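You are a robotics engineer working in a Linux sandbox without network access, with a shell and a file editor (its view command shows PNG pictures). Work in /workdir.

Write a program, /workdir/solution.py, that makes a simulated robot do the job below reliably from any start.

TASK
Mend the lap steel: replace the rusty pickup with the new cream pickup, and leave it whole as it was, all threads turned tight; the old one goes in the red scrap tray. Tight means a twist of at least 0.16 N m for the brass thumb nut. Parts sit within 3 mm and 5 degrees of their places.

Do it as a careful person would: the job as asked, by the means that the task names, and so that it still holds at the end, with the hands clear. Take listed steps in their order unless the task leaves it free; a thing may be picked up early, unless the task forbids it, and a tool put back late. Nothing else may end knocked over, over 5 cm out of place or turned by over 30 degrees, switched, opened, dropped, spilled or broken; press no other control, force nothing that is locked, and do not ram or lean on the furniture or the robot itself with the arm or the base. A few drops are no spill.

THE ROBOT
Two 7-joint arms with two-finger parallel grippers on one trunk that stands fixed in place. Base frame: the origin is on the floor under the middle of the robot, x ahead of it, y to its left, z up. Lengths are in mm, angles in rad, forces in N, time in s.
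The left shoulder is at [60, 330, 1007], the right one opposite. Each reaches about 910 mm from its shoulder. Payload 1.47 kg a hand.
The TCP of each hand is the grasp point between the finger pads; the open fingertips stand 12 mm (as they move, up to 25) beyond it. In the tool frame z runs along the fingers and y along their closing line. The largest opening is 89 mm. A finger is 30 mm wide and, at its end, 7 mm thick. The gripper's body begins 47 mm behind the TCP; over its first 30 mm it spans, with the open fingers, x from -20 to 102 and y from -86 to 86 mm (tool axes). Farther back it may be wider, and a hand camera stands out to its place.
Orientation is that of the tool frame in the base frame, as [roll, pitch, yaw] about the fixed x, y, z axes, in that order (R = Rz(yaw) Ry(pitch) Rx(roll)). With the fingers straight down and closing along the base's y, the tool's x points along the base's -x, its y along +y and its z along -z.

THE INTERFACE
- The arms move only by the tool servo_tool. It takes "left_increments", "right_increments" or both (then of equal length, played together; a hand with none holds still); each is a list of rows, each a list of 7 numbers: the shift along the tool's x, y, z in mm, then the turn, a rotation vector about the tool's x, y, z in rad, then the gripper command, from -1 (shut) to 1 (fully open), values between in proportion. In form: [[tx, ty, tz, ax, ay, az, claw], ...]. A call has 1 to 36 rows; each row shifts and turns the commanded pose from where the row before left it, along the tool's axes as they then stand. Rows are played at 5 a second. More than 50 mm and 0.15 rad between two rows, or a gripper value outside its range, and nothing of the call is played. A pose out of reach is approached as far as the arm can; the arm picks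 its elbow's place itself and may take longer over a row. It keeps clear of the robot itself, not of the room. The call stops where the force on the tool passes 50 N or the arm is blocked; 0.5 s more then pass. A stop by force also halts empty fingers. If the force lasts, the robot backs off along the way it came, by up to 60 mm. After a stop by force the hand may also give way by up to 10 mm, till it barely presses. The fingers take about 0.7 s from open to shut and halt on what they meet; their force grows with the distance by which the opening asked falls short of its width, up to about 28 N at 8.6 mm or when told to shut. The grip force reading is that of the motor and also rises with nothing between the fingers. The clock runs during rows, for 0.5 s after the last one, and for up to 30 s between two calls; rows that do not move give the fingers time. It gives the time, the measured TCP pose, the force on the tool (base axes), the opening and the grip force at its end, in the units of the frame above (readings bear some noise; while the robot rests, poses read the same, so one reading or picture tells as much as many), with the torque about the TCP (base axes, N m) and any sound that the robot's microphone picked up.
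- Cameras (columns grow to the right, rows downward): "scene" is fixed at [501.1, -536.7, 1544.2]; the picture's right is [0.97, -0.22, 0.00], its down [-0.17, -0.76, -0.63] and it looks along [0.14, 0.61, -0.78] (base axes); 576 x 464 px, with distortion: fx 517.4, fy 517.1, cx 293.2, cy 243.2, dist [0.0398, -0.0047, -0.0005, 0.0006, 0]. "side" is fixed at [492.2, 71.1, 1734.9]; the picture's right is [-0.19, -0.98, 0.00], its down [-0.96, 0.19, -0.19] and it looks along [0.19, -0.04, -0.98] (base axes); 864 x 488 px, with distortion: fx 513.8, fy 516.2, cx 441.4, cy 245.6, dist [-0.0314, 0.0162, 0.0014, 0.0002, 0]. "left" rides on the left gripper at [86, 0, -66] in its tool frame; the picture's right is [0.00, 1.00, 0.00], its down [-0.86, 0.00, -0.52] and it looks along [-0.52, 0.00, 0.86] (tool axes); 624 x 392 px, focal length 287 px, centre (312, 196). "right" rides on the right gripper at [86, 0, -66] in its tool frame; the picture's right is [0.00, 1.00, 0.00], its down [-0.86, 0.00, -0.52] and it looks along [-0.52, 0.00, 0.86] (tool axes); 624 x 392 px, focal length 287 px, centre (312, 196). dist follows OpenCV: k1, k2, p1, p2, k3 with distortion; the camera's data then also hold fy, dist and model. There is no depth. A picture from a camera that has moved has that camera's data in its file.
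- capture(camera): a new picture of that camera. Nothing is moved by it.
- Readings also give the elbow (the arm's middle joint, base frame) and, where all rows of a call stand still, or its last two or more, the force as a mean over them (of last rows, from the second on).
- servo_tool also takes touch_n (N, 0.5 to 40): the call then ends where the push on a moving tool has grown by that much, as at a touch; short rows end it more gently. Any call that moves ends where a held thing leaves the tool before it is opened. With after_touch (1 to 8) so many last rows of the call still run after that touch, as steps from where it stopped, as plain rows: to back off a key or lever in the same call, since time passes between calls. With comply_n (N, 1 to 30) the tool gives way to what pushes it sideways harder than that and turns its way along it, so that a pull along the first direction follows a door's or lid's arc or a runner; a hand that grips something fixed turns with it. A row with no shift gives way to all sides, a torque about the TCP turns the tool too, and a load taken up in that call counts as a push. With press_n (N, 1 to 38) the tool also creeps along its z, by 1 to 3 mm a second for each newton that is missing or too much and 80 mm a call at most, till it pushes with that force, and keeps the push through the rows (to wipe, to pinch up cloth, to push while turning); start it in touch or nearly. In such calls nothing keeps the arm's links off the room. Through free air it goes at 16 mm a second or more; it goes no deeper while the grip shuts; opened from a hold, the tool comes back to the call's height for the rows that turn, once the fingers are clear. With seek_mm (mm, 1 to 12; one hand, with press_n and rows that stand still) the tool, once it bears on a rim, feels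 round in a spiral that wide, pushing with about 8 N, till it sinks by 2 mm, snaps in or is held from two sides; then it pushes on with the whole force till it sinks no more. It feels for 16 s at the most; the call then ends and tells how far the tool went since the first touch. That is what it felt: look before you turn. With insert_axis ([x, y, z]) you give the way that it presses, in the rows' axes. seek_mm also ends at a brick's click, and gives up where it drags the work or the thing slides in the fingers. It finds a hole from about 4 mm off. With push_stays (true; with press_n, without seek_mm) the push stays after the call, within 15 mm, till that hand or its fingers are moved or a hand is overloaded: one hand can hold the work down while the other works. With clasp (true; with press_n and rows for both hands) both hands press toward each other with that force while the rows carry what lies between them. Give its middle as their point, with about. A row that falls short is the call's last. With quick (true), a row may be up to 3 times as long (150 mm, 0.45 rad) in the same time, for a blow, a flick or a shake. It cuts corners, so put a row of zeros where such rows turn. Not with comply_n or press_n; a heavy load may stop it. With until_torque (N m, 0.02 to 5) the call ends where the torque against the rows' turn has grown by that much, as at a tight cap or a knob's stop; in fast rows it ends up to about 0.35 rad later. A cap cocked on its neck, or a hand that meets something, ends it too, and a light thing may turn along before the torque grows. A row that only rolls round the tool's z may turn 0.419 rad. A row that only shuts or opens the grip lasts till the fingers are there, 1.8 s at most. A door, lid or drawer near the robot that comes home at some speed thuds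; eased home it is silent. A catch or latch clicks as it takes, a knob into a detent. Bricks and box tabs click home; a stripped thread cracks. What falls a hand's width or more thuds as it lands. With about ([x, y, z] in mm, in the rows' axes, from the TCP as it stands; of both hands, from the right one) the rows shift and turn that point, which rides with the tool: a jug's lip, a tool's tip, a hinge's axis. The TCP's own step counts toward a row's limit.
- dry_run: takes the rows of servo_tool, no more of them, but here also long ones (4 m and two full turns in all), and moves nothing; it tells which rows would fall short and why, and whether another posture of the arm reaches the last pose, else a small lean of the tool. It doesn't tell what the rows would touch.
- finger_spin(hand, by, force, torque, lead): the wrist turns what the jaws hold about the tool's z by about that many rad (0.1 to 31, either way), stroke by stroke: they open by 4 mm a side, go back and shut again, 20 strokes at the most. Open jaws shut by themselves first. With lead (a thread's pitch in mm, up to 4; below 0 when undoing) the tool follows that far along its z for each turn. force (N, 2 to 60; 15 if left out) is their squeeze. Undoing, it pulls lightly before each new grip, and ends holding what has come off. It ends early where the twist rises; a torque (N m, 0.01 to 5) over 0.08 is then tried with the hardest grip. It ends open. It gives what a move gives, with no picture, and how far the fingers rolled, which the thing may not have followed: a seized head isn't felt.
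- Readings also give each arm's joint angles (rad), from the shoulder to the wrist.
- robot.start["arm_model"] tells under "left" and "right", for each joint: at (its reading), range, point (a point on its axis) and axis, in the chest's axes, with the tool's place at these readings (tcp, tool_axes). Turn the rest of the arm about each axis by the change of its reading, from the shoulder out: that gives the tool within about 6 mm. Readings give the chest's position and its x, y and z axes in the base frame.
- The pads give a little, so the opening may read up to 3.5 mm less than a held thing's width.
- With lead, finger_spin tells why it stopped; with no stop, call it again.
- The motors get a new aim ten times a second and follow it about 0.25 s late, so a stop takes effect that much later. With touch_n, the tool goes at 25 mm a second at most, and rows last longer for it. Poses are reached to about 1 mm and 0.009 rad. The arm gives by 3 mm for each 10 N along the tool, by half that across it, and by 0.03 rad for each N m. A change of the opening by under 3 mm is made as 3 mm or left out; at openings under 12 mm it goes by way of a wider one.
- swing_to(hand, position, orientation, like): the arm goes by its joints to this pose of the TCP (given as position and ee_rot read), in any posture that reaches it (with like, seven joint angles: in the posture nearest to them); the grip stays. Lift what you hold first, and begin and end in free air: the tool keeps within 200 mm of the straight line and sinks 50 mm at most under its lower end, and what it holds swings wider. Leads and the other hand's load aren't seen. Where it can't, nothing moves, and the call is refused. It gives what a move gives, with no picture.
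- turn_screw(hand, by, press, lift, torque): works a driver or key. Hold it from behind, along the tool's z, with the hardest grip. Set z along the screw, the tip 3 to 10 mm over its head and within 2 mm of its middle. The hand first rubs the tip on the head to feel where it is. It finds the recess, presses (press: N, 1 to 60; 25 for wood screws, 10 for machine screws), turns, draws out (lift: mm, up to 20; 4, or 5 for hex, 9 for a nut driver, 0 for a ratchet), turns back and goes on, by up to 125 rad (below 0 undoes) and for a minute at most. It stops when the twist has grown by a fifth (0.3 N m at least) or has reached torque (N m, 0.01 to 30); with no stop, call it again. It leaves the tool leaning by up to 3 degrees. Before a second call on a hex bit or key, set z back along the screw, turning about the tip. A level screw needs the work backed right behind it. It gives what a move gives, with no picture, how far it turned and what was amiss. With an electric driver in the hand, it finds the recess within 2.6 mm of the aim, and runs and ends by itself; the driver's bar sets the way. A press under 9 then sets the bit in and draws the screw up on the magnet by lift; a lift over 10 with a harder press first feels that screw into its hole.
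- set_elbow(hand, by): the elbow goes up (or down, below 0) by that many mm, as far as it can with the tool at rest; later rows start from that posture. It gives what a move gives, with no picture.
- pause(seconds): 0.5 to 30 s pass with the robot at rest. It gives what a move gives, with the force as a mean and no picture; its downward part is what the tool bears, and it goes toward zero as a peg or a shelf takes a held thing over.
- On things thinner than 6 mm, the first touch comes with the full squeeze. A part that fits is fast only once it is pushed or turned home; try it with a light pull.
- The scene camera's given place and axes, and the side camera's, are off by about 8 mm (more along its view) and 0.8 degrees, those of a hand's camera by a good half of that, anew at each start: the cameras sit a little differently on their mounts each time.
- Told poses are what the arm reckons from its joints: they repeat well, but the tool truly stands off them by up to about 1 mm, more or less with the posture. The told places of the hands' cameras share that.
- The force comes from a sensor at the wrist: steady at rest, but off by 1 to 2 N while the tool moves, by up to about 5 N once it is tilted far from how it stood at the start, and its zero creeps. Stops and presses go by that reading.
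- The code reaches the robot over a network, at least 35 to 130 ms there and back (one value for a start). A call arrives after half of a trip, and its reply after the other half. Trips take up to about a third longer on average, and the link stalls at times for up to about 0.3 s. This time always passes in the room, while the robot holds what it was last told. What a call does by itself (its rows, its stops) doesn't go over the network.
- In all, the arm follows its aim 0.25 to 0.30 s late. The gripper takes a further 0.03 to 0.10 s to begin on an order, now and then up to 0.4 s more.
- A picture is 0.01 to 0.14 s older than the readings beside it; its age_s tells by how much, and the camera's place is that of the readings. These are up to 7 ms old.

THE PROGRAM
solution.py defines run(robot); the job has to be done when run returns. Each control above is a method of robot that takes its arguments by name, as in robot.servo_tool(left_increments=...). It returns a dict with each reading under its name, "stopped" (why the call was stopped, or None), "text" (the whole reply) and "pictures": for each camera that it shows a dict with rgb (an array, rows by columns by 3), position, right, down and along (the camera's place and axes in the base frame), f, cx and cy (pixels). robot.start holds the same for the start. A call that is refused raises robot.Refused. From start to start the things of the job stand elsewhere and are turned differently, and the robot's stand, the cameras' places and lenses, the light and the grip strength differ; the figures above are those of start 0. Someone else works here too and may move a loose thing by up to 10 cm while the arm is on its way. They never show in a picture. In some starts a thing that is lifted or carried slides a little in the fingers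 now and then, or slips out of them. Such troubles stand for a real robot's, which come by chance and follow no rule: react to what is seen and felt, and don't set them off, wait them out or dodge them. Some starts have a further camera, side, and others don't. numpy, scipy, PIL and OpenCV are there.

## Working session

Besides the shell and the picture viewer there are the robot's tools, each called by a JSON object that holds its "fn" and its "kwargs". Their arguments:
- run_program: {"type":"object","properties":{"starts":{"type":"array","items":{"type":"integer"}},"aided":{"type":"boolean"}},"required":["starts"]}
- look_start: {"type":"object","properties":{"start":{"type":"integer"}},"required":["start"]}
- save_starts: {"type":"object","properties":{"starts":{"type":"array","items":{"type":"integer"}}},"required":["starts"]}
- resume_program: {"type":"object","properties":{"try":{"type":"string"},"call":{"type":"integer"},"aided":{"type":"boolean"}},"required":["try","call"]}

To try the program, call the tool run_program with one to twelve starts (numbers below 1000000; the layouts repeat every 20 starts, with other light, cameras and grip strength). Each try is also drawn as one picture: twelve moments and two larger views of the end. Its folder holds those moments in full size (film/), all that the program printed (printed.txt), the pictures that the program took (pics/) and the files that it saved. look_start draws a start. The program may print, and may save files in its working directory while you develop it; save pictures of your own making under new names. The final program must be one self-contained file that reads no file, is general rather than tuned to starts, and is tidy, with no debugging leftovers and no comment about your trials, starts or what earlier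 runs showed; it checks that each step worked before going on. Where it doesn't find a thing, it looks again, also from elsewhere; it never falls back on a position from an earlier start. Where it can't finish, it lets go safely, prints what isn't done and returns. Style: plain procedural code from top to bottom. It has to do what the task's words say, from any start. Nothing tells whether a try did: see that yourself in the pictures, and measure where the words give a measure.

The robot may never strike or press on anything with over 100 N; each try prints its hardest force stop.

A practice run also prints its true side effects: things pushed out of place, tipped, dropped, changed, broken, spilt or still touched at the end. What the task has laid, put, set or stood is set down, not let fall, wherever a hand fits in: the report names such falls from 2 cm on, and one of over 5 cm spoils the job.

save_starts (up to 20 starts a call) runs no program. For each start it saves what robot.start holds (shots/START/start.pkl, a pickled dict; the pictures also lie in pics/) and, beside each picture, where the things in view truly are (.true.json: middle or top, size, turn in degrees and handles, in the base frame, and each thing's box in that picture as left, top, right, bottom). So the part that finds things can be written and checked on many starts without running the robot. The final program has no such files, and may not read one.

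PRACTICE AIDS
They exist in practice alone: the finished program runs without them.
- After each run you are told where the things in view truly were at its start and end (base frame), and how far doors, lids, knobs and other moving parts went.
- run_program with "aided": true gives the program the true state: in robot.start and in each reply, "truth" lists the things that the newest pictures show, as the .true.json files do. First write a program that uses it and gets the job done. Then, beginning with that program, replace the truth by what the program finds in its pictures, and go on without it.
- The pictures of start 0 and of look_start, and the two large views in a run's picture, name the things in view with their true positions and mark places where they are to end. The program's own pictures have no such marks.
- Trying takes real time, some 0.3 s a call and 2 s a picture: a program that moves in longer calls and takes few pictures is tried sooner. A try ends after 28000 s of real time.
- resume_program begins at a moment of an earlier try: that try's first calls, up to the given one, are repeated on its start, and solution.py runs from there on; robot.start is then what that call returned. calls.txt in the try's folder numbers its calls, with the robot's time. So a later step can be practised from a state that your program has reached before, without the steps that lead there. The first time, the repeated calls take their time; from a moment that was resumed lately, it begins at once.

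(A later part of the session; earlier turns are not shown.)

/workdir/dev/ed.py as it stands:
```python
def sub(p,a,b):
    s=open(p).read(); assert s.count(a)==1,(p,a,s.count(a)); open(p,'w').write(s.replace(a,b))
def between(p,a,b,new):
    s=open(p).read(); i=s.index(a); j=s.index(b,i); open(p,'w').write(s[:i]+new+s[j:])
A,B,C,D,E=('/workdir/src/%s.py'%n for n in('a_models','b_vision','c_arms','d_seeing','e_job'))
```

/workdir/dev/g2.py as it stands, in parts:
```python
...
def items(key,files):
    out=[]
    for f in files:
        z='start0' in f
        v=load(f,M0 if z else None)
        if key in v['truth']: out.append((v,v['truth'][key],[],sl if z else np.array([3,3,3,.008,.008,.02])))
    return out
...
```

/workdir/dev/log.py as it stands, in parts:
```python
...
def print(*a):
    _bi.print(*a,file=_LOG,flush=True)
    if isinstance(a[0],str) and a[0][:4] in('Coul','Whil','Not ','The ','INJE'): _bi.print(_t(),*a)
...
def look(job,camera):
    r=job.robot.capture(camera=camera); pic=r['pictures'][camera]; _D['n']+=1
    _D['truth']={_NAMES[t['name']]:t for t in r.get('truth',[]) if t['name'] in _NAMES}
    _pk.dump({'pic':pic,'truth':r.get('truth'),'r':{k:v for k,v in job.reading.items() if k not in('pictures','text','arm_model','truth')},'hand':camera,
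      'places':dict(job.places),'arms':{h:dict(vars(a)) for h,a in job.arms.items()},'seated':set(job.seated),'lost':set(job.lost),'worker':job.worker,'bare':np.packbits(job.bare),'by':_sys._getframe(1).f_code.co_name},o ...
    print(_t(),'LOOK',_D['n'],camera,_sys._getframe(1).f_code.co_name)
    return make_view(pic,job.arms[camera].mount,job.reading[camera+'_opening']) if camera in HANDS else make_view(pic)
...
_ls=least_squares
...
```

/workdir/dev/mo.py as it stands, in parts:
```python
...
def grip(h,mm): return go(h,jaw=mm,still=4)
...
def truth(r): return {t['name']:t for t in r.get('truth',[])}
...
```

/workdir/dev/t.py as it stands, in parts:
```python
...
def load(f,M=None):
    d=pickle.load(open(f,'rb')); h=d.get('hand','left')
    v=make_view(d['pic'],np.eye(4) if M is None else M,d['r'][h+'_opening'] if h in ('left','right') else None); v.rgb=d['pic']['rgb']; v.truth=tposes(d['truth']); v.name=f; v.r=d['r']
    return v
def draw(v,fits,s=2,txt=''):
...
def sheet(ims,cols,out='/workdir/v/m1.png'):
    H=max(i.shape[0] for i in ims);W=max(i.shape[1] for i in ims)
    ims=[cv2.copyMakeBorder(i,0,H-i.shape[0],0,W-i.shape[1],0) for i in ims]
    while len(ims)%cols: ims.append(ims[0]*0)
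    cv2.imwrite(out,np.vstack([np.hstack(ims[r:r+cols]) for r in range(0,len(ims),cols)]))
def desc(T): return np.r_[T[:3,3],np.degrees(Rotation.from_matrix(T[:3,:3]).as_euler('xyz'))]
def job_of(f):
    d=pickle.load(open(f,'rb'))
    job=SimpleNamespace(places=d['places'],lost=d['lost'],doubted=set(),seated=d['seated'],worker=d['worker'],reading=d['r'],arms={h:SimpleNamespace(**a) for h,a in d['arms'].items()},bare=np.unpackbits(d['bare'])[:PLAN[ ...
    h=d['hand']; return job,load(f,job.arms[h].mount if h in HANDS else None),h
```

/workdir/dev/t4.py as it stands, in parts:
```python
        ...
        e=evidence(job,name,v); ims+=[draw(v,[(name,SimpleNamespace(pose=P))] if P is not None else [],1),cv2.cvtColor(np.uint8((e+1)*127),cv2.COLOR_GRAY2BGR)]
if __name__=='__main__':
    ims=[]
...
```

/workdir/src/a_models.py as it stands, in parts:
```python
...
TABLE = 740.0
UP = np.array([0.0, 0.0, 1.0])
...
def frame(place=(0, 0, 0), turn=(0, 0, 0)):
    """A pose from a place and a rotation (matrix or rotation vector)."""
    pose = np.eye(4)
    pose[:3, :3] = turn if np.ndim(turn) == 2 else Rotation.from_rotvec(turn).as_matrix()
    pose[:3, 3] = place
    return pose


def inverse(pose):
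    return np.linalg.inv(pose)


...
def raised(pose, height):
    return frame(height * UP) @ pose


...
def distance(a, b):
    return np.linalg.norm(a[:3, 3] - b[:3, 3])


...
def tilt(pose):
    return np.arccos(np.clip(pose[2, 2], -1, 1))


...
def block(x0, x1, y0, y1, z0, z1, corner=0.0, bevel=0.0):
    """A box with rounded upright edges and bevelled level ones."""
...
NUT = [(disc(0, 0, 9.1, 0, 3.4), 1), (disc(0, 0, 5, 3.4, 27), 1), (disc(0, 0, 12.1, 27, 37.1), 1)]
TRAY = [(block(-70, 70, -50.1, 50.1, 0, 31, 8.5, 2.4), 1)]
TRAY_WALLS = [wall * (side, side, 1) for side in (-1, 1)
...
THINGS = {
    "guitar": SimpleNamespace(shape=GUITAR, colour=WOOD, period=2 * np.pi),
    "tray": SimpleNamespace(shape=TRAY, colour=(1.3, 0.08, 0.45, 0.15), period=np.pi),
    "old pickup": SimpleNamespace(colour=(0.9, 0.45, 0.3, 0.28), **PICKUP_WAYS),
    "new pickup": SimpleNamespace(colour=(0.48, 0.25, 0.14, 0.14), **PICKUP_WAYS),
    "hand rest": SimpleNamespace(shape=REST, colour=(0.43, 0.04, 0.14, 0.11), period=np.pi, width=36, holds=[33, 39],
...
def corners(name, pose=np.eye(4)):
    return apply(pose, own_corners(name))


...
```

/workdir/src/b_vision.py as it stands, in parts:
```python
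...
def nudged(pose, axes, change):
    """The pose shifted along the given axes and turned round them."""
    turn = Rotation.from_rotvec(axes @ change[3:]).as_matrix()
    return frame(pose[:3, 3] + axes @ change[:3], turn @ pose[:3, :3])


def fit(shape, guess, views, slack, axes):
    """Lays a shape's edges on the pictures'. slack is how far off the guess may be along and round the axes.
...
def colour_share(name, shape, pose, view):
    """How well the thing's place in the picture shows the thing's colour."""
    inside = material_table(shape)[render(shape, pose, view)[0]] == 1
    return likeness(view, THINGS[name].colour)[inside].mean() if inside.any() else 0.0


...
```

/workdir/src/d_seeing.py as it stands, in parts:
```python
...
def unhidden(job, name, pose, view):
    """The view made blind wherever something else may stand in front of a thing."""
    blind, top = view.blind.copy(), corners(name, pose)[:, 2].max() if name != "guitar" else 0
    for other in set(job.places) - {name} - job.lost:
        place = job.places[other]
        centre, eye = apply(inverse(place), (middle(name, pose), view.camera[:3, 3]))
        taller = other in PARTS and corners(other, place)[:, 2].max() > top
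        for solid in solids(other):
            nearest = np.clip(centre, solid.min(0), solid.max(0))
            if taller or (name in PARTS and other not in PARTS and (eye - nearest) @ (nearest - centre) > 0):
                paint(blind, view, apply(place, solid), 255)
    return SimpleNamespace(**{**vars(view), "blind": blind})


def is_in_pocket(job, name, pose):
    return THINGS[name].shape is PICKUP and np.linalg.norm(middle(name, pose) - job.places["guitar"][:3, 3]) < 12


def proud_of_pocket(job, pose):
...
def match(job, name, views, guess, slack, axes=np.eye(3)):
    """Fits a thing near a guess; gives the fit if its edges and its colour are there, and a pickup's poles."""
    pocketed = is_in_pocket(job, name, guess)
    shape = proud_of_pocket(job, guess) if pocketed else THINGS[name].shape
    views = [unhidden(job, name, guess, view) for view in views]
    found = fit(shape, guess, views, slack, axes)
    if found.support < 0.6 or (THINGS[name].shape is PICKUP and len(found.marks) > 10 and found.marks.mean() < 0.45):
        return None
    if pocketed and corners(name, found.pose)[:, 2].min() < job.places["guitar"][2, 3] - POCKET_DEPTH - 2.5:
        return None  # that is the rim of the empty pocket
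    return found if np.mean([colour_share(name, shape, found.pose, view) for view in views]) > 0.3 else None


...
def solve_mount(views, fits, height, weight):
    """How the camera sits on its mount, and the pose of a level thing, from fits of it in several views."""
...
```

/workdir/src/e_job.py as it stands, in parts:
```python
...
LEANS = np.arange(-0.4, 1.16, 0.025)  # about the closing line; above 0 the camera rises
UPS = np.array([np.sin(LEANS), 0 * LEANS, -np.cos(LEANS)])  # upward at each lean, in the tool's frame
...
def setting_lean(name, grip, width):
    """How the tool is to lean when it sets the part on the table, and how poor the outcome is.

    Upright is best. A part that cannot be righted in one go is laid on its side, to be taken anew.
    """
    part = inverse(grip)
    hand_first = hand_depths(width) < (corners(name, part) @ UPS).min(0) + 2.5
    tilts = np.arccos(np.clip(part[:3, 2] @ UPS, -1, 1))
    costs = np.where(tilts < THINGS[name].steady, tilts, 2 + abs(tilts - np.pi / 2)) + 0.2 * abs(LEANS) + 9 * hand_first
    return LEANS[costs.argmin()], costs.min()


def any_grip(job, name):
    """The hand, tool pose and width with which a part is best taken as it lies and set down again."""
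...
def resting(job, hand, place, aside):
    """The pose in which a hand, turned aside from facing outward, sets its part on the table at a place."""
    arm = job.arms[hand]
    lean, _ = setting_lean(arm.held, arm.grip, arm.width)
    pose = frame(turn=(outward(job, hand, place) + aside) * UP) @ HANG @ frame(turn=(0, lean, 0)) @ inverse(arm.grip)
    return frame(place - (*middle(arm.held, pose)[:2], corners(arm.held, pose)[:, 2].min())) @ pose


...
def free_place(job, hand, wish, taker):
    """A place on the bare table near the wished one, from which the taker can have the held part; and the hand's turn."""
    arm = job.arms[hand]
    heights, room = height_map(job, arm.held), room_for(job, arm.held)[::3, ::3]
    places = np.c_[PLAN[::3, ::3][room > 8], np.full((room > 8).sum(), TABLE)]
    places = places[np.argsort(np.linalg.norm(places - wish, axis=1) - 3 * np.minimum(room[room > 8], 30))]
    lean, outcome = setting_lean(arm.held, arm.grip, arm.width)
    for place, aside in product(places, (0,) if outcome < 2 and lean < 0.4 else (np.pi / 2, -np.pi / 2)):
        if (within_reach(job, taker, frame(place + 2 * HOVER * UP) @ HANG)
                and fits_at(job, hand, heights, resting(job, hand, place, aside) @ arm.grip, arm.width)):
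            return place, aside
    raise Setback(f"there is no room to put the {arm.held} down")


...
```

```bash
cd /workdir && sed -n 1,62p runs/028_start23/log.txt | cut -c1-200; grep -l "do not agree" runs/*/log.txt; grep -h "MOUNT.*tray" runs/02*/log.txt | awk '{print $NF}' | sort -n | tr '\n' ' '; echo; grep -h "MOUNT.*guitar" runs/02*/log.txt | awk '{print $NF}' | sort -n | tr '\n' ' '
```

```text
    0 STEP find the guitar
   26 HOME left 25.9s [416.0, 203.5, 1082.8] [1.492, -0.6, -0.843, 2.028, -0.436, 1.545, -2.381] -> [-0.33, 0.182, -0.017, 1.7, 0.002, 1.253, -0.354]
   31 HOME right 5.1s [450.2, -107.6, 1040.9] [0.536, -0.103, -0.017, 1.943, -0.002, 1.302, -2.621] -> [-0.278, 0.188, -0.079, 1.693, 0.016, 1.262, -0.363]
   34 LOOK 1 right look_at
       fit tray [ 597.4 -204.9  739.8    0.    -0.    88.6] moved 13.0 sup 0.71 merit 51 marks -1.00 col 0.83 | true [595.0, -200.0, 740.0] -90.0 0
       fit tray [ 599.2 -205.2  737.9    0.     0.    90. ] moved 2.8 sup 0.97 merit 112 marks -1.00 col 0.83 | true [595.0, -200.0, 740.0] -90.0 0
   39 LOOK 2 right look_at
   44 LOOK 3 right look_at
   49 LOOK 4 right look_at
       fit tray [ 601.9 -201.3  740.8    0.4   -1.2   90.4] moved 5.5 sup 0.74 merit 129 marks -1.00 col 0.89 | true [595.0, -200.0, 740.0] -90.0 0
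       fit tray [ 595.9 -207.4  741.1   -0.1    0.3   90. ] moved 5.2 sup 1.00 merit 242 marks -1.00 col 0.84 | true [595.0, -200.0, 740.0] -90.0 0
       fit tray [ 585.8 -196.5  734.6    0.1    0.4   90. ] moved 16.4 sup 0.93 merit 213 marks -1.00 col 0.90 | true [595.0, -200.0, 740.0] -90.0 0
Could not yet find the guitar: the views do not agree.
   55 HOME right 5.7s [597.9, -202.4, 842.2] [0.234, 0.417, -0.002, 1.866, 0.003, 0.859, 1.354] -> [-0.326, 0.185, -0.024, 1.696, 0.007, 1.258, -0.354]
   58 LOOK 5 right look_at
       fit tray [ 599.4 -205.2  737.7    0.     0.    90. ] moved 0.2 sup 0.96 merit 111 marks -1.00 col 0.81 | true [595.0, -200.0, 740.0] -90.0 0
   62 LOOK 6 right look_at
   67 LOOK 7 right look_at
   72 LOOK 8 right look_at
       fit tray [ 602.3 -202.6  739.6   -0.6   -2.1   90.6] moved 4.3 sup 0.81 merit 168 marks -1.00 col 0.91 | true [595.0, -200.0, 740.0] -90.0 0
       fit tray [ 595.9 -207.4  741.1   -0.2    0.3   90. ] moved 5.4 sup 1.00 merit 242 marks -1.00 col 0.84 | true [595.0, -200.0, 740.0] -90.0 0
       fit tray [ 585.6 -196.8  734.4   -0.1    0.4   89.9] moved 16.4 sup 0.93 merit 209 marks -1.00 col 0.90 | true [595.0, -200.0, 740.0] -90.0 0
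Could not yet find the guitar: the views do not agree.
   78 HOME right 5.5s [598.4, -202.6, 842.5] [0.248, 0.419, -0.019, 1.859, 0.014, 0.867, 1.339] -> [-0.298, 0.187, -0.054, 1.695, 0.009, 1.26, -0.356]
   81 LOOK 9 right look_at
       fit tray [ 598.8 -205.7  737.5    0.     0.    90. ] moved 0.8 sup 0.97 merit 113 marks -1.00 col 0.81 | true [595.0, -200.0, 740.0] -90.0 0
   85 LOOK 10 right look_at
   91 LOOK 11 right look_at
   96 LOOK 12 right look_at
       fit tray [ 601.  -202.2  740.3   -0.    -0.4   89.9] moved 5.0 sup 0.81 merit 166 marks -1.00 col 0.89 | true [595.0, -200.0, 740.0] -90.0 0
       fit tray [ 596.  -207.6  741.3   -0.2    0.3   89.9] moved 5.1 sup 1.00 merit 243 marks -1.00 col 0.84 | true [595.0, -200.0, 740.0] -90.0 0
       fit tray [ 585.5 -196.7  734.2    0.1    0.4   89.9] moved 16.3 sup 0.93 merit 209 marks -1.00 col 0.91 | true [595.0, -200.0, 740.0] -90.0 0
Could not yet find the guitar: the views do not agree.
  101 HOME right 5.6s [597.6, -202.4, 842.7] [0.222, 0.415, 0.014, 1.868, -0.009, 0.859, 1.361] -> [-0.3, 0.194, -0.052, 1.686, 0.009, 1.271, -0.353]
  105 LOOK 13 right look_at
       fit tray [ 598.6 -205.9  737.4    0.     0.    89.9] moved 0.3 sup 0.95 merit 109 marks -1.00 col 0.80 | true [595.0, -200.0, 740.0] -90.0 0
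  110 LOOK 14 right look_at
  116 LOOK 15 right look_at
  121 LOOK 16 right look_at
       fit tray [ 601.9 -201.6  740.4    0.2   -1.4   90.5] moved 6.2 sup 0.77 merit 147 marks -1.00 col 0.89 | true [595.0, -200.0, 740.0] -90.0 0
       fit tray [ 596.  -207.3  740.9   -0.2    0.3   90. ] moved 4.5 sup 1.00 merit 242 marks -1.00 col 0.84 | true [595.0, -200.0, 740.0] -90.0 0
       fit tray [ 589.4 -203.   740.1   -0.     0.2   90.1] moved 10.0 sup 0.97 merit 244 marks -1.00 col 0.89 | true [595.0, -200.0, 740.0] -90.0 0
  121 MOUNT [-5.7 -2.7 -0. ] [-9.6 -3.3  0.4] tray [ 595.5 -201.   740.     0.    -0.    90.1] cost 8
  127 HOME right 5.6s [597.6, -203.2, 841.8] [0.22, 0.417, 0.012, 1.864, -0.005, 0.862, 1.36] -> [-0.34, 0.185, -0.009, 1.698, 0.002, 1.255, -0.349]
  130 LOOK 17 left look_at
       fit guitar [738.1 198.9 782.6  -0.1   0.   -0. ] moved 10.8 sup 0.96 merit 543 marks 0.98 col 0.56 
  133 LOOK 18 left look_at
  136 LOOK 19 left look_at
  140 LOOK 20 left look_at
       fit guitar [736.4 204.7 783.3  -0.5   0.1   0.1] moved 6.1 sup 0.97 merit 525 marks 1.00 col 0.69 
       fit guitar [738.9 200.  784.6  -0.3   0.4   0. ] moved 2.4 sup 0.98 merit 672 marks 0.98 col 0.74 
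       fit guitar [735.5 195.9 783.3   0.1   0.1   0.1] moved 4.0 sup 0.99 merit 462 marks 1.00 col 0.74 
  140 MOUNT [1.1 4.2 3.5] [ 4.6 -3.3 -0.1] guitar [735.  200.4 782.   -0.    0.   -0. ] cost 14
  140 STEP take the nut off
  143 LOOK 21 left approach
       fit guitar [735.  200.2 781.9  -0.   -0.   -0.1] moved 0.2 sup 0.98 merit 488 marks 0.92 col 0.69 
  146 LOOK 22 left centre_on_nut
       fit guitar [734.6 200.5 782.8   0.   -0.1  -0.1] moved 0.9 sup 1.00 merit 478 marks 0.99 col 0.68 
       fit nut [670.5 200.5 784.8  -0.2  -0.   -0.1] moved 0.2 sup 0.86 merit 68 marks -1.00 col 0.78 | true [671.0, 200.0, 784.0] -90.0 0
  213 SPIN {'by': -31.0, 'lead': -1} [671.4 200.  838.5 179.6   0.1 168.1] -15.708 op 35.7 None
  213 LOOK 23 left centre_on_nut
       fit guitar [734.9 200.5 782.8   0.2  -0.1   0.1] moved 0.3 sup 0.92 merit 478 marks 0.97 col 0.88 
runs/024_start23/log.txt
runs/028_start23/log.txt
3 3 3 3 4 4 5 6 8 8 9 9 10 10 11 11 12 13 14 14 16 16 16 17 20 21 22 23 
13 13 13 14 14 14 14 14 15 15 15 16 16 16 16 16 17 18 18 18 18 19 19 20 21 22 30 31 
```

```bash
cd /workdir && cat > dev/t6.py <<'EOF'
exec(open('/workdir/dev/t.py').read())
run=sys.argv[1]; ims=[]
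for i in map(int,sys.argv[2:]):
    job,v,h=job_of(f'runs/{run}/p{i:03}.pkl')
    f=match(job,'tray',[v],job.places['tray'],(6, 6, 5, 0.01, 0.01, 0.02))
    ims.append(draw(v,[('tray',f)] if f else [],1))
sheet([cv2.resize(i,None,fx=1.2,fy=1.2) for i in ims],2)
EOF
python3 dev/t6.py 028_start23 2 3 4 16
```

```text
(no output)
```

View /workdir/v/m1.png

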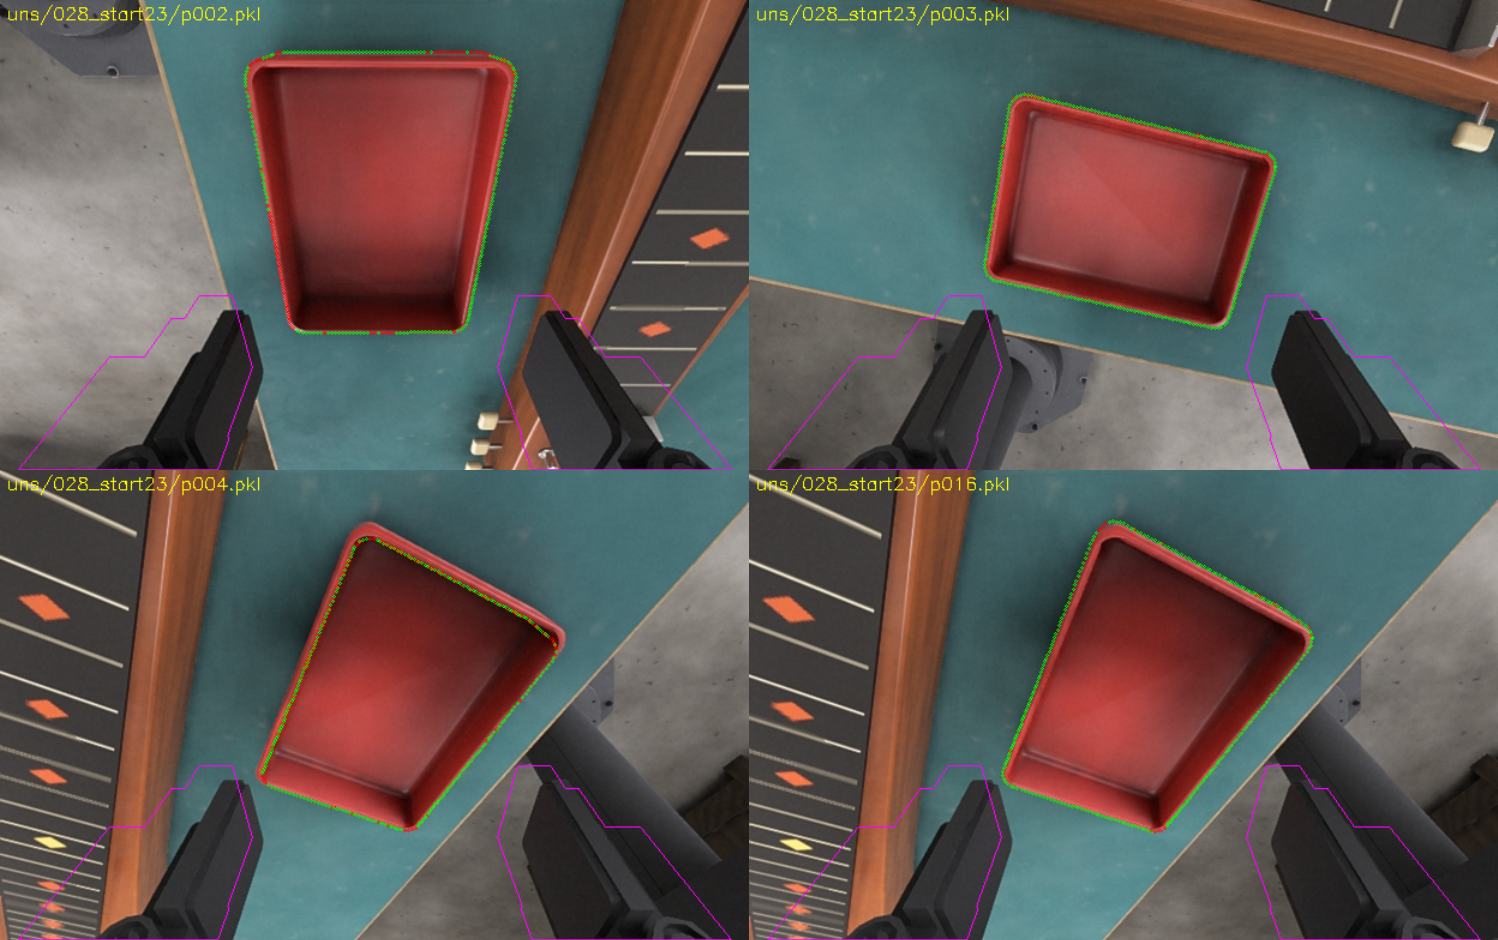

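```bash
cd /workdir && cat > dev/t7.py <<'EOF'
exec(open('/workdir/dev/t.py').read())
import re
def cases():
    seen=set()
    for log in sorted(glob.glob('runs/0[12]*_start*/log.txt'))[::-1]:
        st=log.split('start')[1].split('/')[0]
        L=open(log).read().split('\n')
        k=[i for i,l in enumerate(L) if 'MOUNT' in l and 'tray' in l]
        if not k or st in seen: continue
        ids=[int(l.split()[2]) for l in L[:k[0]] if ' LOOK ' in l][-3:]
        if 'bare' not in pickle.load(open(log.replace('log.txt','p%03d.pkl'%ids[0]),'rb')): continue
        seen.add(st); yield log[:-8],ids
C=[]
for run,ids in cases():
    V=[job_of(f'{run}/p{i:03}.pkl') for i in ids]
    C.append((run,V[0][0],[v[1] for v in V]))
print(len(C))
def test(shape,trials=4):
    THINGS['tray'].shape=shape; rng=np.random.default_rng(1); out=[]
    for run,job,V in C:
        for k in range(trials):
            g=nudged(job.places['tray'],np.eye(3),rng.normal(size=6)*(2,2,1.5,0,0,0.01)*(k>0))
            fits=[match(job,'tray',[v],g,(6,6,5,.01,.01,.02)) for v in V]
            if not all(fits): out.append((99,99,99,0)); continue
            try: m,p=solve_mount(V,fits,TABLE,4)
            except Setback: out.append((98,98,98,0)); continue
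            tr=[v.truth['tray'] for v in V if 'tray' in v.truth]
            out.append((*((p-tr[0])[:2,3] if tr else (0,0)),COST[0],min(f.support for f in fits)))
    out=np.array(out); ok=out[:,0]<90
    print('fail',(~ok).sum(),'of',len(out),'mean',out[ok].mean(0),'sd',out[ok].std(0),'max',abs(out[ok]).max(0))
COST=[0]; _ls=least_squares
def least_squares(*a,**k):
    r=_ls(*a,**k); COST[0]=r.cost; return r
base=list(TRAY)
if __name__=='__main__':
    test(base)
    for inset,z in ((4,30),(4,31),(3.5,30.5)):
        print(inset,z); test(base+[(block(-70+inset,70-inset,-50+inset,50-inset,z,z,8.5-inset),2)])
EOF
time python3 dev/t7.py
```

```text
20
fail 0 of 80 mean [ 0.05 -0.49 10.38  0.78] sd [0.65 0.81 6.24 0.06] max [ 1.76  2.56 34.59  0.95]
4 30
fail 4 of 80 mean [-0.17 -0.69  5.89  0.73] sd [0.56 0.63 1.32 0.05] max [ 1.37  1.99 10.53  0.81]
4 31
fail 4 of 80 mean [-0.24 -0.71  6.09  0.71] sd [0.54 0.61 1.37 0.04] max [1.44 2.07 9.59 0.78]
3.5 30.5
fail 3 of 80 mean [-0.26 -0.63  6.05  0.74] sd [0.55 0.67 2.46 0.04] max [ 1.45  1.91 23.95  0.82]
real	1m31.122s
user	2m53.220s
sys	0m5.121s
```

```bash
cd /workdir && cat > dev/t8.py <<'EOF'
__name__='x'
exec(open('/workdir/dev/t7.py').read())
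THINGS['tray'].shape=base+[(block(-66,66,-46,46,30.5,30.5,4.5),2)]
ims=[]
for run,job,V in C[:20]:
    fits=[fit(THINGS['tray'].shape,job.places['tray'],[v],(6,6,5,.01,.01,.02),np.eye(3)) for v in V]
    print(run,[(round(f.support,2),round(colour_share('tray',THINGS['tray'].shape,f.pose,v),2)) for f,v in zip(fits,V)])
    if len(ims)<6 and min(f.support for f in fits)<0.72: ims+=[draw(v,[('tray',f)],2)[60:660,300:950] for v,f in zip(V,fits)]
sheet(ims,3)
EOF
python3 dev/t8.py
```

```text
20
runs/028_start59 [(np.float64(0.76), np.float32(0.72)), (np.float64(0.8), np.float32(0.8)), (np.float64(0.72), np.float32(0.83))]
runs/028_start50 [(np.float64(0.75), np.float32(0.73)), (np.float64(0.9), np.float32(0.74)), (np.float64(0.73), np.float32(0.74))]
runs/028_start44 [(np.float64(0.72), np.float32(0.74)), (np.float64(0.91), np.float32(0.77)), (np.float64(0.81), np.float32(0.78))]
runs/028_start33 [(np.float64(0.64), np.float32(0.73)), (np.float64(0.9), np.float32(0.74)), (np.float64(0.64), np.float32(0.66))]
runs/028_start23 [(np.float64(0.74), np.float32(0.73)), (np.float64(0.91), np.float32(0.74)), (np.float64(0.81), np.float32(0.74))]
runs/028_start11 [(np.float64(0.79), np.float32(0.72)), (np.float64(0.92), np.float32(0.74)), (np.float64(0.85), np.float32(0.72))]
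runs/024_start41 [(np.float64(0.8), np.float32(0.71)), (np.float64(0.93), np.float32(0.75)), (np.float64(0.85), np.float32(0.72))]
runs/024_start28 [(np.float64(0.78), np.float32(0.71)), (np.float64(0.96), np.float32(0.75)), (np.float64(0.78), np.float32(0.72))]
runs/024_start26 [(np.float64(0.76), np.float32(0.73)), (np.float64(0.9), np.float32(0.73)), (np.float64(0.86), np.float32(0.74))]
runs/024_start18 [(np.float64(0.7), np.float32(0.72)), (np.float64(0.94), np.float32(0.75)), (np.float64(0.8), np.float32(0.72))]
runs/024_start16 [(np.float64(0.73), np.float32(0.72)), (np.float64(0.89), np.float32(0.74)), (np.float64(0.65), np.float32(0.8))]
runs/023_start53 [(np.float64(0.66), np.float32(0.73)), (np.float64(0.92), np.float32(0.75)), (np.float64(0.75), np.float32(0.61))]
runs/023_start19 [(np.float64(0.77), np.float32(0.72)), (np.float64(0.9), np.float32(0.74)), (np.float64(0.75), np.float32(0.72))]
runs/022_start7 [(np.float64(0.8), np.float32(0.73)), (np.float64(0.92), np.float32(0.75)), (np.float64(0.78), np.float32(0.72))]
runs/022_start4 [(np.float64(0.69), np.float32(0.73)), (np.float64(0.92), np.float32(0.76)), (np.float64(0.72), np.float32(0.72))]
runs/022_start2 [(np.float64(0.76), np.float32(0.74)), (np.float64(0.91), np.float32(0.75)), (np.float64(0.81), np.float32(0.75))]
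runs/022_start17 [(np.float64(0.72), np.float32(0.72)), (np.float64(0.9), np.float32(0.72)), (np.float64(0.77), np.float32(0.7))]
runs/022_start15 [(np.float64(0.73), np.float32(0.73)), (np.float64(0.91), np.float32(0.77)), (np.float64(0.79), np.float32(0.78))]
runs/022_start14 [(np.float64(0.74), np.float32(0.74)), (np.float64(0.92), np.float32(0.76)), (np.float64(0.79), np.float32(0.75))]
runs/022_start12 [(np.float64(0.75), np.float32(0.73)), (np.float64(0.93), np.float32(0.76)), (np.float64(0.7), np.float32(0.72))]
```

View /workdir/v/m1.png

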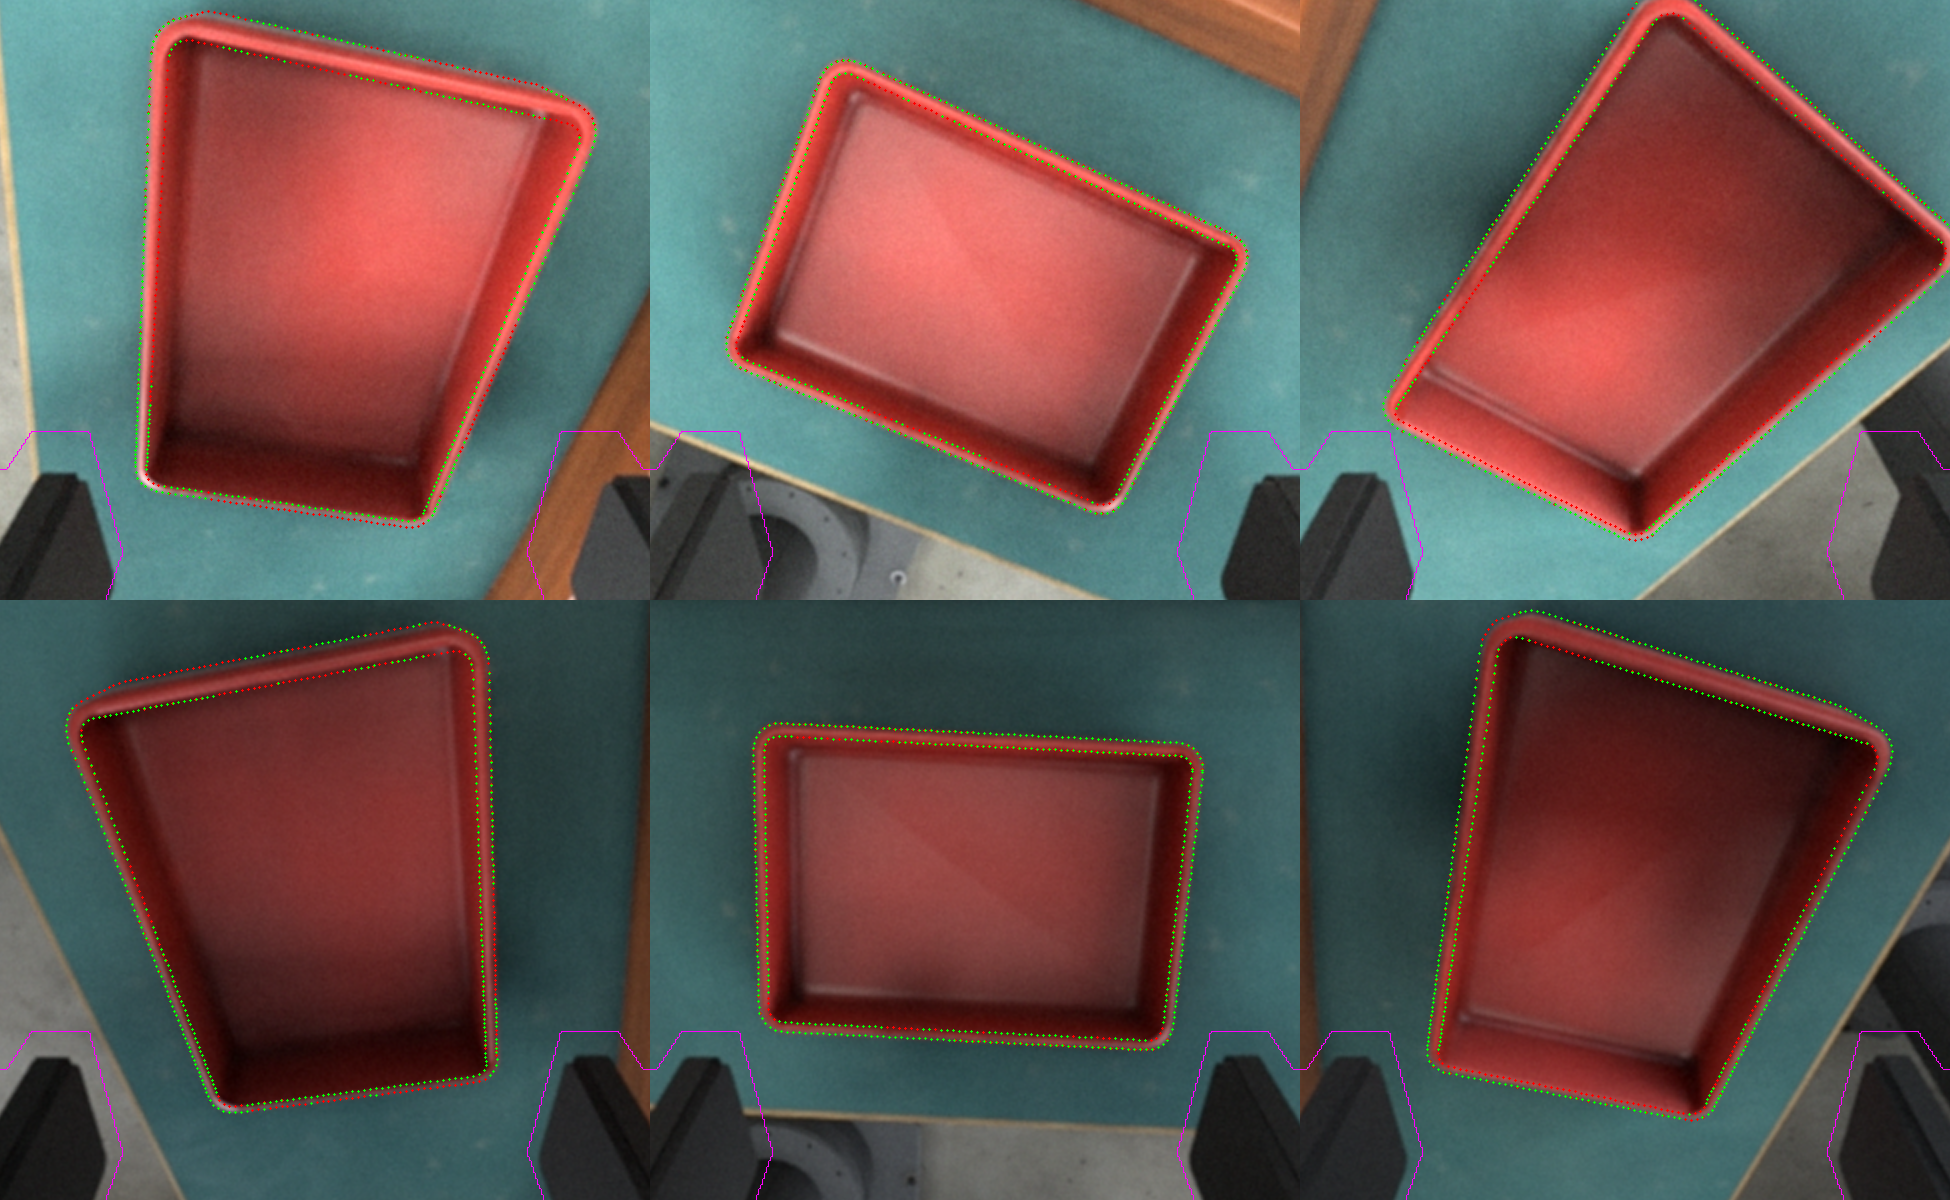

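```bash
cd /workdir && cat > dev/t8.py <<'EOF'
__name__='x'
exec(open('/workdir/dev/t7.py').read())
def mk(a=70,b=50,h=31,t=0,w=4,dz=0.5,r=8.5,bev=2.4):
    return [(np.vstack([block(-a,a,-b,b,h-2*bev-.1,h,r,bev),block(-a+t,a-t,-b+t,b-t,0,0,r)]),1),(block(-a+w,a-w,-b+w,b-w,h-dz,h-dz,r-w),2)]
THINGS['tray'].shape=mk()
S=[]
for run,job,V in C[:20:2]:
    fits=[fit(mk(),job.places['tray'],[v],(6,6,5,.01,.01,.02),np.eye(3)) for v in V]
    m,p=solve_mount(V,fits,TABLE,4)
    for v in V: v.camera=v.told@m
    S.append((p,V))
def score(**k):
    sh=mk(**k); return np.mean([fit(sh,p,V,(.5,.5,.3,.002,.002,.003),np.eye(3)).support for p,V in S])
P=dict(a=70,b=50,h=31,t=0,w=4,dz=.5,r=8.5,bev=2.4); st=dict(t=1.5,a=.4,b=.4,h=.7,w=.4,dz=.7,r=1,bev=.6); best=score(**P); print(best)
for it in range(3):
    for k in st:
        for s in (1,-1):
            while True:
                Q={**P,k:P[k]+s*st[k]}; v=score(**Q)
                if v>best+.001: P,best=Q,v
                else: break
    print(P,best,flush=True)
EOF
time python3 dev/t8.py
```

```text
20Traceback (most recent call last):
  File "/workdir/dev/t8.py", line 9, in <module>
    m,p=solve_mount(V,fits,TABLE,4)
        ~~~~~~~~~~~^^^^^^^^^^^^^^^^
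  File "<string>", line 308, in solve_mount
x.Setback: the views do not agree

real	0m1.920s
user	0m2.325s
sys	0m0.129s
```

```bash
cd /workdir && sed -i 's/fits=\[fit(mk(),job/fits=[fit(mk(t=2),job/' dev/t8.py && sed -i 's/    m,p=solve_mount(V,fits,TABLE,4)/    try: m,p=solve_mount(V,fits,TABLE,4)\n    except Setback: print(run,[f.support for f in fits]); continue/' dev/t8.py && time python3 dev/t8.py
```

```text
20
runs/028_start59 [np.float64(0.7863554757630161), np.float64(0.7910447761194029), np.float64(0.6509803921568628)]
0.7687889800053274
{'a': 70, 'b': 50, 'h': 31, 't': 3.0, 'w': 3.6, 'dz': -0.19999999999999996, 'r': 9.5, 'bev': 2.4} 0.8268349859588445
{'a': 70, 'b': 50, 'h': 31, 't': 3.0, 'w': 3.6, 'dz': -0.19999999999999996, 'r': 9.5, 'bev': 2.4} 0.8268349859588445
{'a': 70, 'b': 50, 'h': 31, 't': 3.0, 'w': 3.6, 'dz': -0.19999999999999996, 'r': 9.5, 'bev': 2.4} 0.8268349859588445
real	1m8.762s
user	2m4.089s
sys	0m10.077s
```

```bash
cd /workdir && cat > dev/t8.py <<'EOF'
__name__='x'
exec(open('/workdir/dev/t7.py').read())
def mk(a=70,b=50,h=31,t=3,w=3.6,dz=0,r=9.5,bev=2.4,rb=9,inner=False):
    return [(np.vstack([block(-a,a,-b,b,h-2*bev-.1,h,r,bev),block(-a+t,a-t,-b+t,b-t,0,0,rb)]),1)]+[(block(-a+w,a-w,-b+w,b-w,h-dz,h-dz,r-w),2)]*inner
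S=[]
for run,job,V in C:
    fits=[fit(base,job.places['tray'],[v],(6,6,5,.01,.01,.02),np.eye(3)) for v in V]
    m,p=solve_mount(V,fits,TABLE,4)
    for v in V: v.camera=v.told@m
    S.append((p,V))
def score(**k):
    sh=mk(**k); return np.mean([fit(sh,p,V,(.5,.5,.3,.002,.002,.003),np.eye(3)).support for p,V in S[::2]])
P=dict(a=70,b=50,h=31,t=3,r=9.5,bev=2.4,rb=9); st=dict(t=1,a=.4,b=.4,h=.7,r=1,bev=.6,rb=2); best=score(**P); print(best)
for it in range(2):
    for k in st:
        for s in (1,-1):
            while True:
                Q={**P,k:P[k]+s*st[k]}; v=score(**Q)
                if v>best+.001: P,best=Q,v
                else: break
    print(P,best,flush=True)
def locks(sh,f=lambda v:v):
    rng=np.random.default_rng(0); bad=0; n=0; sup=[]
    for p,V in S:
        for v in V:
            for k in range(5):
                g=nudged(p,np.eye(3),rng.normal(size=6)*(4.5,4.5,3,.006,.006,.012))
                r=fit(sh,g,[f(v)],(6,6,5,.01,.01,.02),np.eye(3)); n+=1; bad+=distance(r.pose,p)>3.5 or r.support<.6; sup.append(r.support)
    print(bad,n,np.percentile(sup,[1,5,50]),flush=True)
red=lambda v:SimpleNamespace(**{**vars(v),'colour':np.minimum(v.colour*np.float32([0,1,0]),.9)})
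locks(base); locks(mk(**P)); locks(mk(inner=True)); locks(mk(**P),red)
EOF
time python3 dev/t8.py
```

```text
20
0.8280717657972725
{'a': 70, 'b': 50, 'h': 30.3, 't': 1, 'r': 8.5, 'bev': 0.5999999999999998, 'rb': 7} 0.8620014196410463
{'a': 70, 'b': 50, 'h': 30.3, 't': 2, 'r': 8.5, 'bev': 0.5999999999999998, 'rb': 1} 0.8715878435632156
12 300 [0.7  0.73 0.99]
19 300 [0.8  0.83 0.95]
5 300 [0.65 0.72 0.88]
5 300 [0.9  0.91 0.98]
real	1m16.528s
user	2m25.:00s
sys	0m3.950s
```

```bash
cd /workdir && cat > dev/t8.py <<'EOF'
__name__='x'
exec(open('/workdir/dev/t7.py').read())
def mk(a=70,b=50,h=31,t=2,r=8.5,bev=2.4,rb=7):
    return [(np.vstack([block(-a,a,-b,b,h-2*bev-.1,h,r,bev),block(-a+t,a-t,-b+t,b-t,0,0,rb)]),1)]
def red(cap,gb): return lambda v:SimpleNamespace(**{**vars(v),'colour':np.minimum(v.colour*np.float32([0,1,gb]),cap)})
def test(shape,f,trials=4):
    rng=np.random.default_rng(1); out=[]
    for run,job,V in C:
        for k in range(trials):
            g=nudged(job.places['tray'],np.eye(3),rng.normal(size=6)*(3,3,2,0,0,0.01)*(k>0))
            fits=[fit(shape,g,[f(v)],(6,6,5,.01,.01,.02),np.eye(3)) for v in V]
            try: m,p=solve_mount(V,fits,TABLE,4)
            except Setback: out.append((98,98,98,0,0,0,0)); continue
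            tr=[v.truth['tray'] for v in V if 'tray' in v.truth]
            out.append((*((p-tr[0])[:2,3] if tr else (0,0)),COST[0],min(f.support for f in fits),*m[:3,3]))
    out=np.array(out); ok=out[:,0]<90
    print('fail',(~ok).sum(),'of',len(out),'mean',out[ok].mean(0),'sd',out[ok].std(0),'max',abs(out[ok]).max(0)[:3],flush=True)
test(base,lambda v:v)
for cap,gb in ((.9,0),(.9,1),(1.1,1),(9,1)):
    print(cap,gb); test(base,red(cap,gb)); test(mk(),red(cap,gb))
EOF
time python3 dev/t8.py
```

```text
20
fail 0 of 80 mean [ 0.07 -0.52 10.97  0.79 -0.33 -1.86  1.22] sd [0.63 0.82 6.99 0.06 2.87 2.63 6.51] max [ 1.43  2.56 31.69]
0.9 0
fail 0 of 80 mean [-0.01 -0.69  6.18  0.86 -0.34 -1.94  1.76] sd [0.56 0.7  1.45 0.07 2.68 2.38 6.68] max [ 1.15  2.11 10.55]
fail 0 of 80 mean [-0.28 -0.52  4.58  0.93 -0.5  -0.56  2.31] sd [0.58 0.85 2.13 0.09 2.72 2.2  6.44] max [ 1.49  1.98 11.25]
0.9 1
fail 0 of 80 mean [-0.02 -0.7   6.64  0.85 -0.33 -1.92  1.75] sd [0.57 0.7  3.64 0.08 2.68 2.33 6.65] max [ 1.16  2.11 27.86]
fail 0 of 80 mean [-0.29 -0.52  5.04  0.93 -0.48 -0.55  2.3 ] sd [0.59 0.84 3.94 0.09 2.73 2.16 6.41] max [ 1.49  1.98 26.73]
1.1 1
fail 3 of 80 mean [-0.08 -0.71  6.05  0.79 -0.44 -1.54  1.12] sd [0.56 0.68 1.91 0.06 2.75 2.16 6.32] max [ 1.15  2.3  14.68]
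fail 4 of 80 mean [-0.26 -0.76  5.48  0.92 -0.64 -0.51  1.38] sd [0.6  0.8  1.97 0.04 2.78 1.92 5.95] max [ 1.47  2.2  10.98]
9 1
fail 1 of 80 mean [-0.01 -0.69  7.81  0.75 -0.4  -1.76  1.37] sd [0.59 0.71 4.04 0.06 2.74 2.48 6.54] max [ 1.31  2.48 19.32]
fail 3 of 80 mean [-0.22 -0.79  6.85  0.86 -0.66 -0.64  1.51] sd [0.59 0.8  3.79 0.04 2.79 2.1  6.08] max [ 1.44  2.08 16.39]
real	2m27.500s
user	4m42.431s
sys	0m7.732s
```

```bash
cd /workdir && cat > /tmp/e.py <<'EOF'
exec(open('/workdir/dev/ed.py').read())
sub(A,"TRAY = [(block(-70, 70, -50.1, 50.1, 0, 31, 8.5, 2.4), 1)]","TRAY = [(np.vstack([block(-68, 68, -48, 48, 0, 0, 7), block(-70, 70, -50, 50, 26, 31, 8.5, 2.4)]), 1)]")
sub(D,'''    return SimpleNamespace(**{**vars(view), "blind": blind})
''','''    return SimpleNamespace(**{**vars(view), "blind": blind})


def outline_only(view):
    """The view with all that is red made even, so that the tray's inner rim is not taken for its outer one."""
    return SimpleNamespace(**{**vars(view), "colour": np.minimum(view.colour * np.float32([0, 1, 0.5]), 0.9)})
''')
sub(D,"    found = fit(shape, guess, views, slack, axes)\n","    found = fit(shape, guess, [outline_only(view) for view in views] if name == \"tray\" else views, slack, axes)\n")
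sub(E,'''    tilts = np.arccos(np.clip(part[:3, 2] @ UPS, -1, 1))
    costs = np.where(tilts < THINGS[name].steady, tilts, 2 + abs(tilts - np.pi / 2)) + 0.2 * abs(LEANS) + 9 * hand_first
''','''    tilts = np.arccos(np.clip(part[:3, 2] @ UPS, -1, 1))
    on_end = abs(part[:3, 0] @ UPS) * (THINGS[name].period > 0)
    costs = np.where(tilts < THINGS[name].steady, tilts, 2 + abs(tilts - np.pi / 2) + on_end)
    costs += 0.2 * abs(LEANS) + 9 * hand_first
''')
sub(E,'''    for place, aside in product(places, (0,) if outcome < 2 and lean < 0.4 else (np.pi / 2, -np.pi / 2)):
''','''    top_out = np.copysign(np.pi / 2, arm.grip[1, 2])  # a part on its side is best taken with its top pointing outward
    for place, aside in product(places, (0,) if outcome < 2 and lean < 0.4 else (top_out, -top_out)):
''')
EOF
python3 /tmp/e.py; cat > dev/t5.py <<'EOF'
exec(open('/workdir/dev/t.py').read())
job,v,h=job_of('runs/028_start44/p030.pkl')
for name,roll,pitch in (('old pickup',90,0),('old pickup',180,0),('nut',0,84)):
  for y in range(0,360,45):
    pose=frame((575,300,0),Rotation.from_euler('xyz',(roll,pitch,y),degrees=True).as_matrix()); pose=raised(pose,TABLE-corners(name,pose)[:,2].min())
    line=f'{name} {roll} {y}: '
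    job.places={k:p for k,p in job.places.items() if k not in('nut','old pickup')}
    for n in range(4):
        job.places[name]=pose
        try:
            hand,tool,w=any_grip(job,name)
            a=job.arms[hand]; a.held=name;a.grip=inverse(pose)@tool;a.width=w
            place,aside=free_place(job,hand,pose[:3,3],hand); pose=resting(job,hand,place,aside); a.held=None
        except Setback as e: line+=str(e); break
        line+=f'[{hand[0]} w{w} yaw {desc(tool)[5]:.0f} aside {aside:.1f} lean {setting_lean(name,a.grip,w)[0]:.2f} top {pose[:3,2].round(1)}] '
        if tilt(pose)<THINGS[name].steady: break
        if name!='nut':
            up=pose[2,:3]; k=np.eye(3)[abs(up).argmax()]*np.sign(up[abs(up).argmax()])
            R=Rotation.align_vectors([UP],[pose[:3,:3]@k])[0].as_matrix(); pose=frame(pose[:3,3],R@pose[:3,:3]); pose=raised(pose,TABLE-corners(name,pose)[:,2].min())
    print(line)
EOF
python3 dev/t5.py
```

```text
old pickup 90 0: [l w72 yaw -90 aside 1.6 lean 1.13 top [-0. -0.  1.]] 
old pickup 90 45: [l w72 yaw -45 aside 1.6 lean 1.15 top [0.  0.4 0.9]] 
old pickup 90 90: [l w72 yaw -0 aside 1.6 lean 1.13 top [0.  0.3 1. ]] 
old pickup 90 135: [l w72 yaw 45 aside 1.6 lean 1.15 top [0.  0.4 0.9]] 
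old pickup 90 180: [l w72 yaw 90 aside 1.6 lean 1.13 top [-0. -0.  1.]] 
old pickup 90 225: [l w72 yaw 135 aside 1.6 lean 1.13 top [-0. -0.  1.]] 
old pickup 90 270: [l w22 yaw 90 aside -1.6 lean 0.00 top [ 1.  -0.1  0. ]] [l w72 yaw -4 aside 1.6 lean 1.13 top [0.  0.3 1. ]] 
old pickup 90 315: [l w72 yaw -135 aside 1.6 lean 1.13 top [-0. -0.  1.]] 
old pickup 180 0: [l w72 yaw 90 aside 1.6 lean 1.13 top [0.1 1.  0. ]] [l w72 yaw 84 aside 1.6 lean 1.13 top [-0. -0.  1.]] 
old pickup 180 45: [l w72 yaw 135 aside 1.6 lean 1.13 top [0.1 1.  0. ]] [l w72 yaw 84 aside 1.6 lean 1.13 top [-0. -0.  1.]] 
old pickup 180 90: [l w72 yaw -0 aside 1.6 lean 1.15 top [ 0.1  1.  -0.3]] [l w72 yaw 83 aside 1.6 lean 1.13 top [-0. -0.  1.]] 
old pickup 180 135: [l w72 yaw -135 aside 1.6 lean 1.13 top [0.1 1.  0. ]] [l w72 yaw 84 aside 1.6 lean 1.13 top [-0. -0.  1.]] 
old pickup 180 180: [l w72 yaw 90 aside 1.6 lean 1.13 top [0.1 1.  0. ]] [l w72 yaw 84 aside 1.6 lean 1.13 top [-0. -0.  1.]] 
old pickup 180 225: [l w72 yaw 135 aside 1.6 lean 1.13 top [0.1 1.  0. ]] [l w72 yaw 84 aside 1.6 lean 1.13 top [-0. -0.  1.]] 
old pickup 180 270: [l w72 yaw -0 aside 1.6 lean 1.15 top [ 0.1  1.  -0.3]] [l w72 yaw 83 aside 1.6 lean 1.13 top [-0. -0.  1.]] 
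old pickup 180 315: [l w72 yaw -135 aside 1.6 lean 1.13 top [0.1 1.  0. ]] [l w72 yaw 84 aside 1.6 lean 1.13 top [-0. -0.  1.]] 
nut 0 0: [l w24 yaw 0 aside 1.6 lean 1.15 top [0. 0. 1.]] 
nut 0 45: [l w24 yaw 45 aside 1.6 lean 1.15 top [0. 0. 1.]] 
nut 0 90: [l w24 yaw 90 aside 1.6 lean 1.15 top [0. 0. 1.]] 
nut 0 135: [l w24 yaw 135 aside 1.6 lean 1.15 top [0. 0. 1.]] 
nut 0 180: [r w24 yaw 173 aside -1.6 lean 1.00 top [ 0. -0.  1.]] 
nut 0 225: [l w24 yaw -135 aside 1.6 lean 1.15 top [0. 0. 1.]] 
nut 0 270: [l w24 yaw -90 aside 1.6 lean 1.15 top [0. 0. 1.]] 
nut 0 315: [l w24 yaw -36 aside 1.6 lean 1.15 top [0. 0. 1.]] 
```

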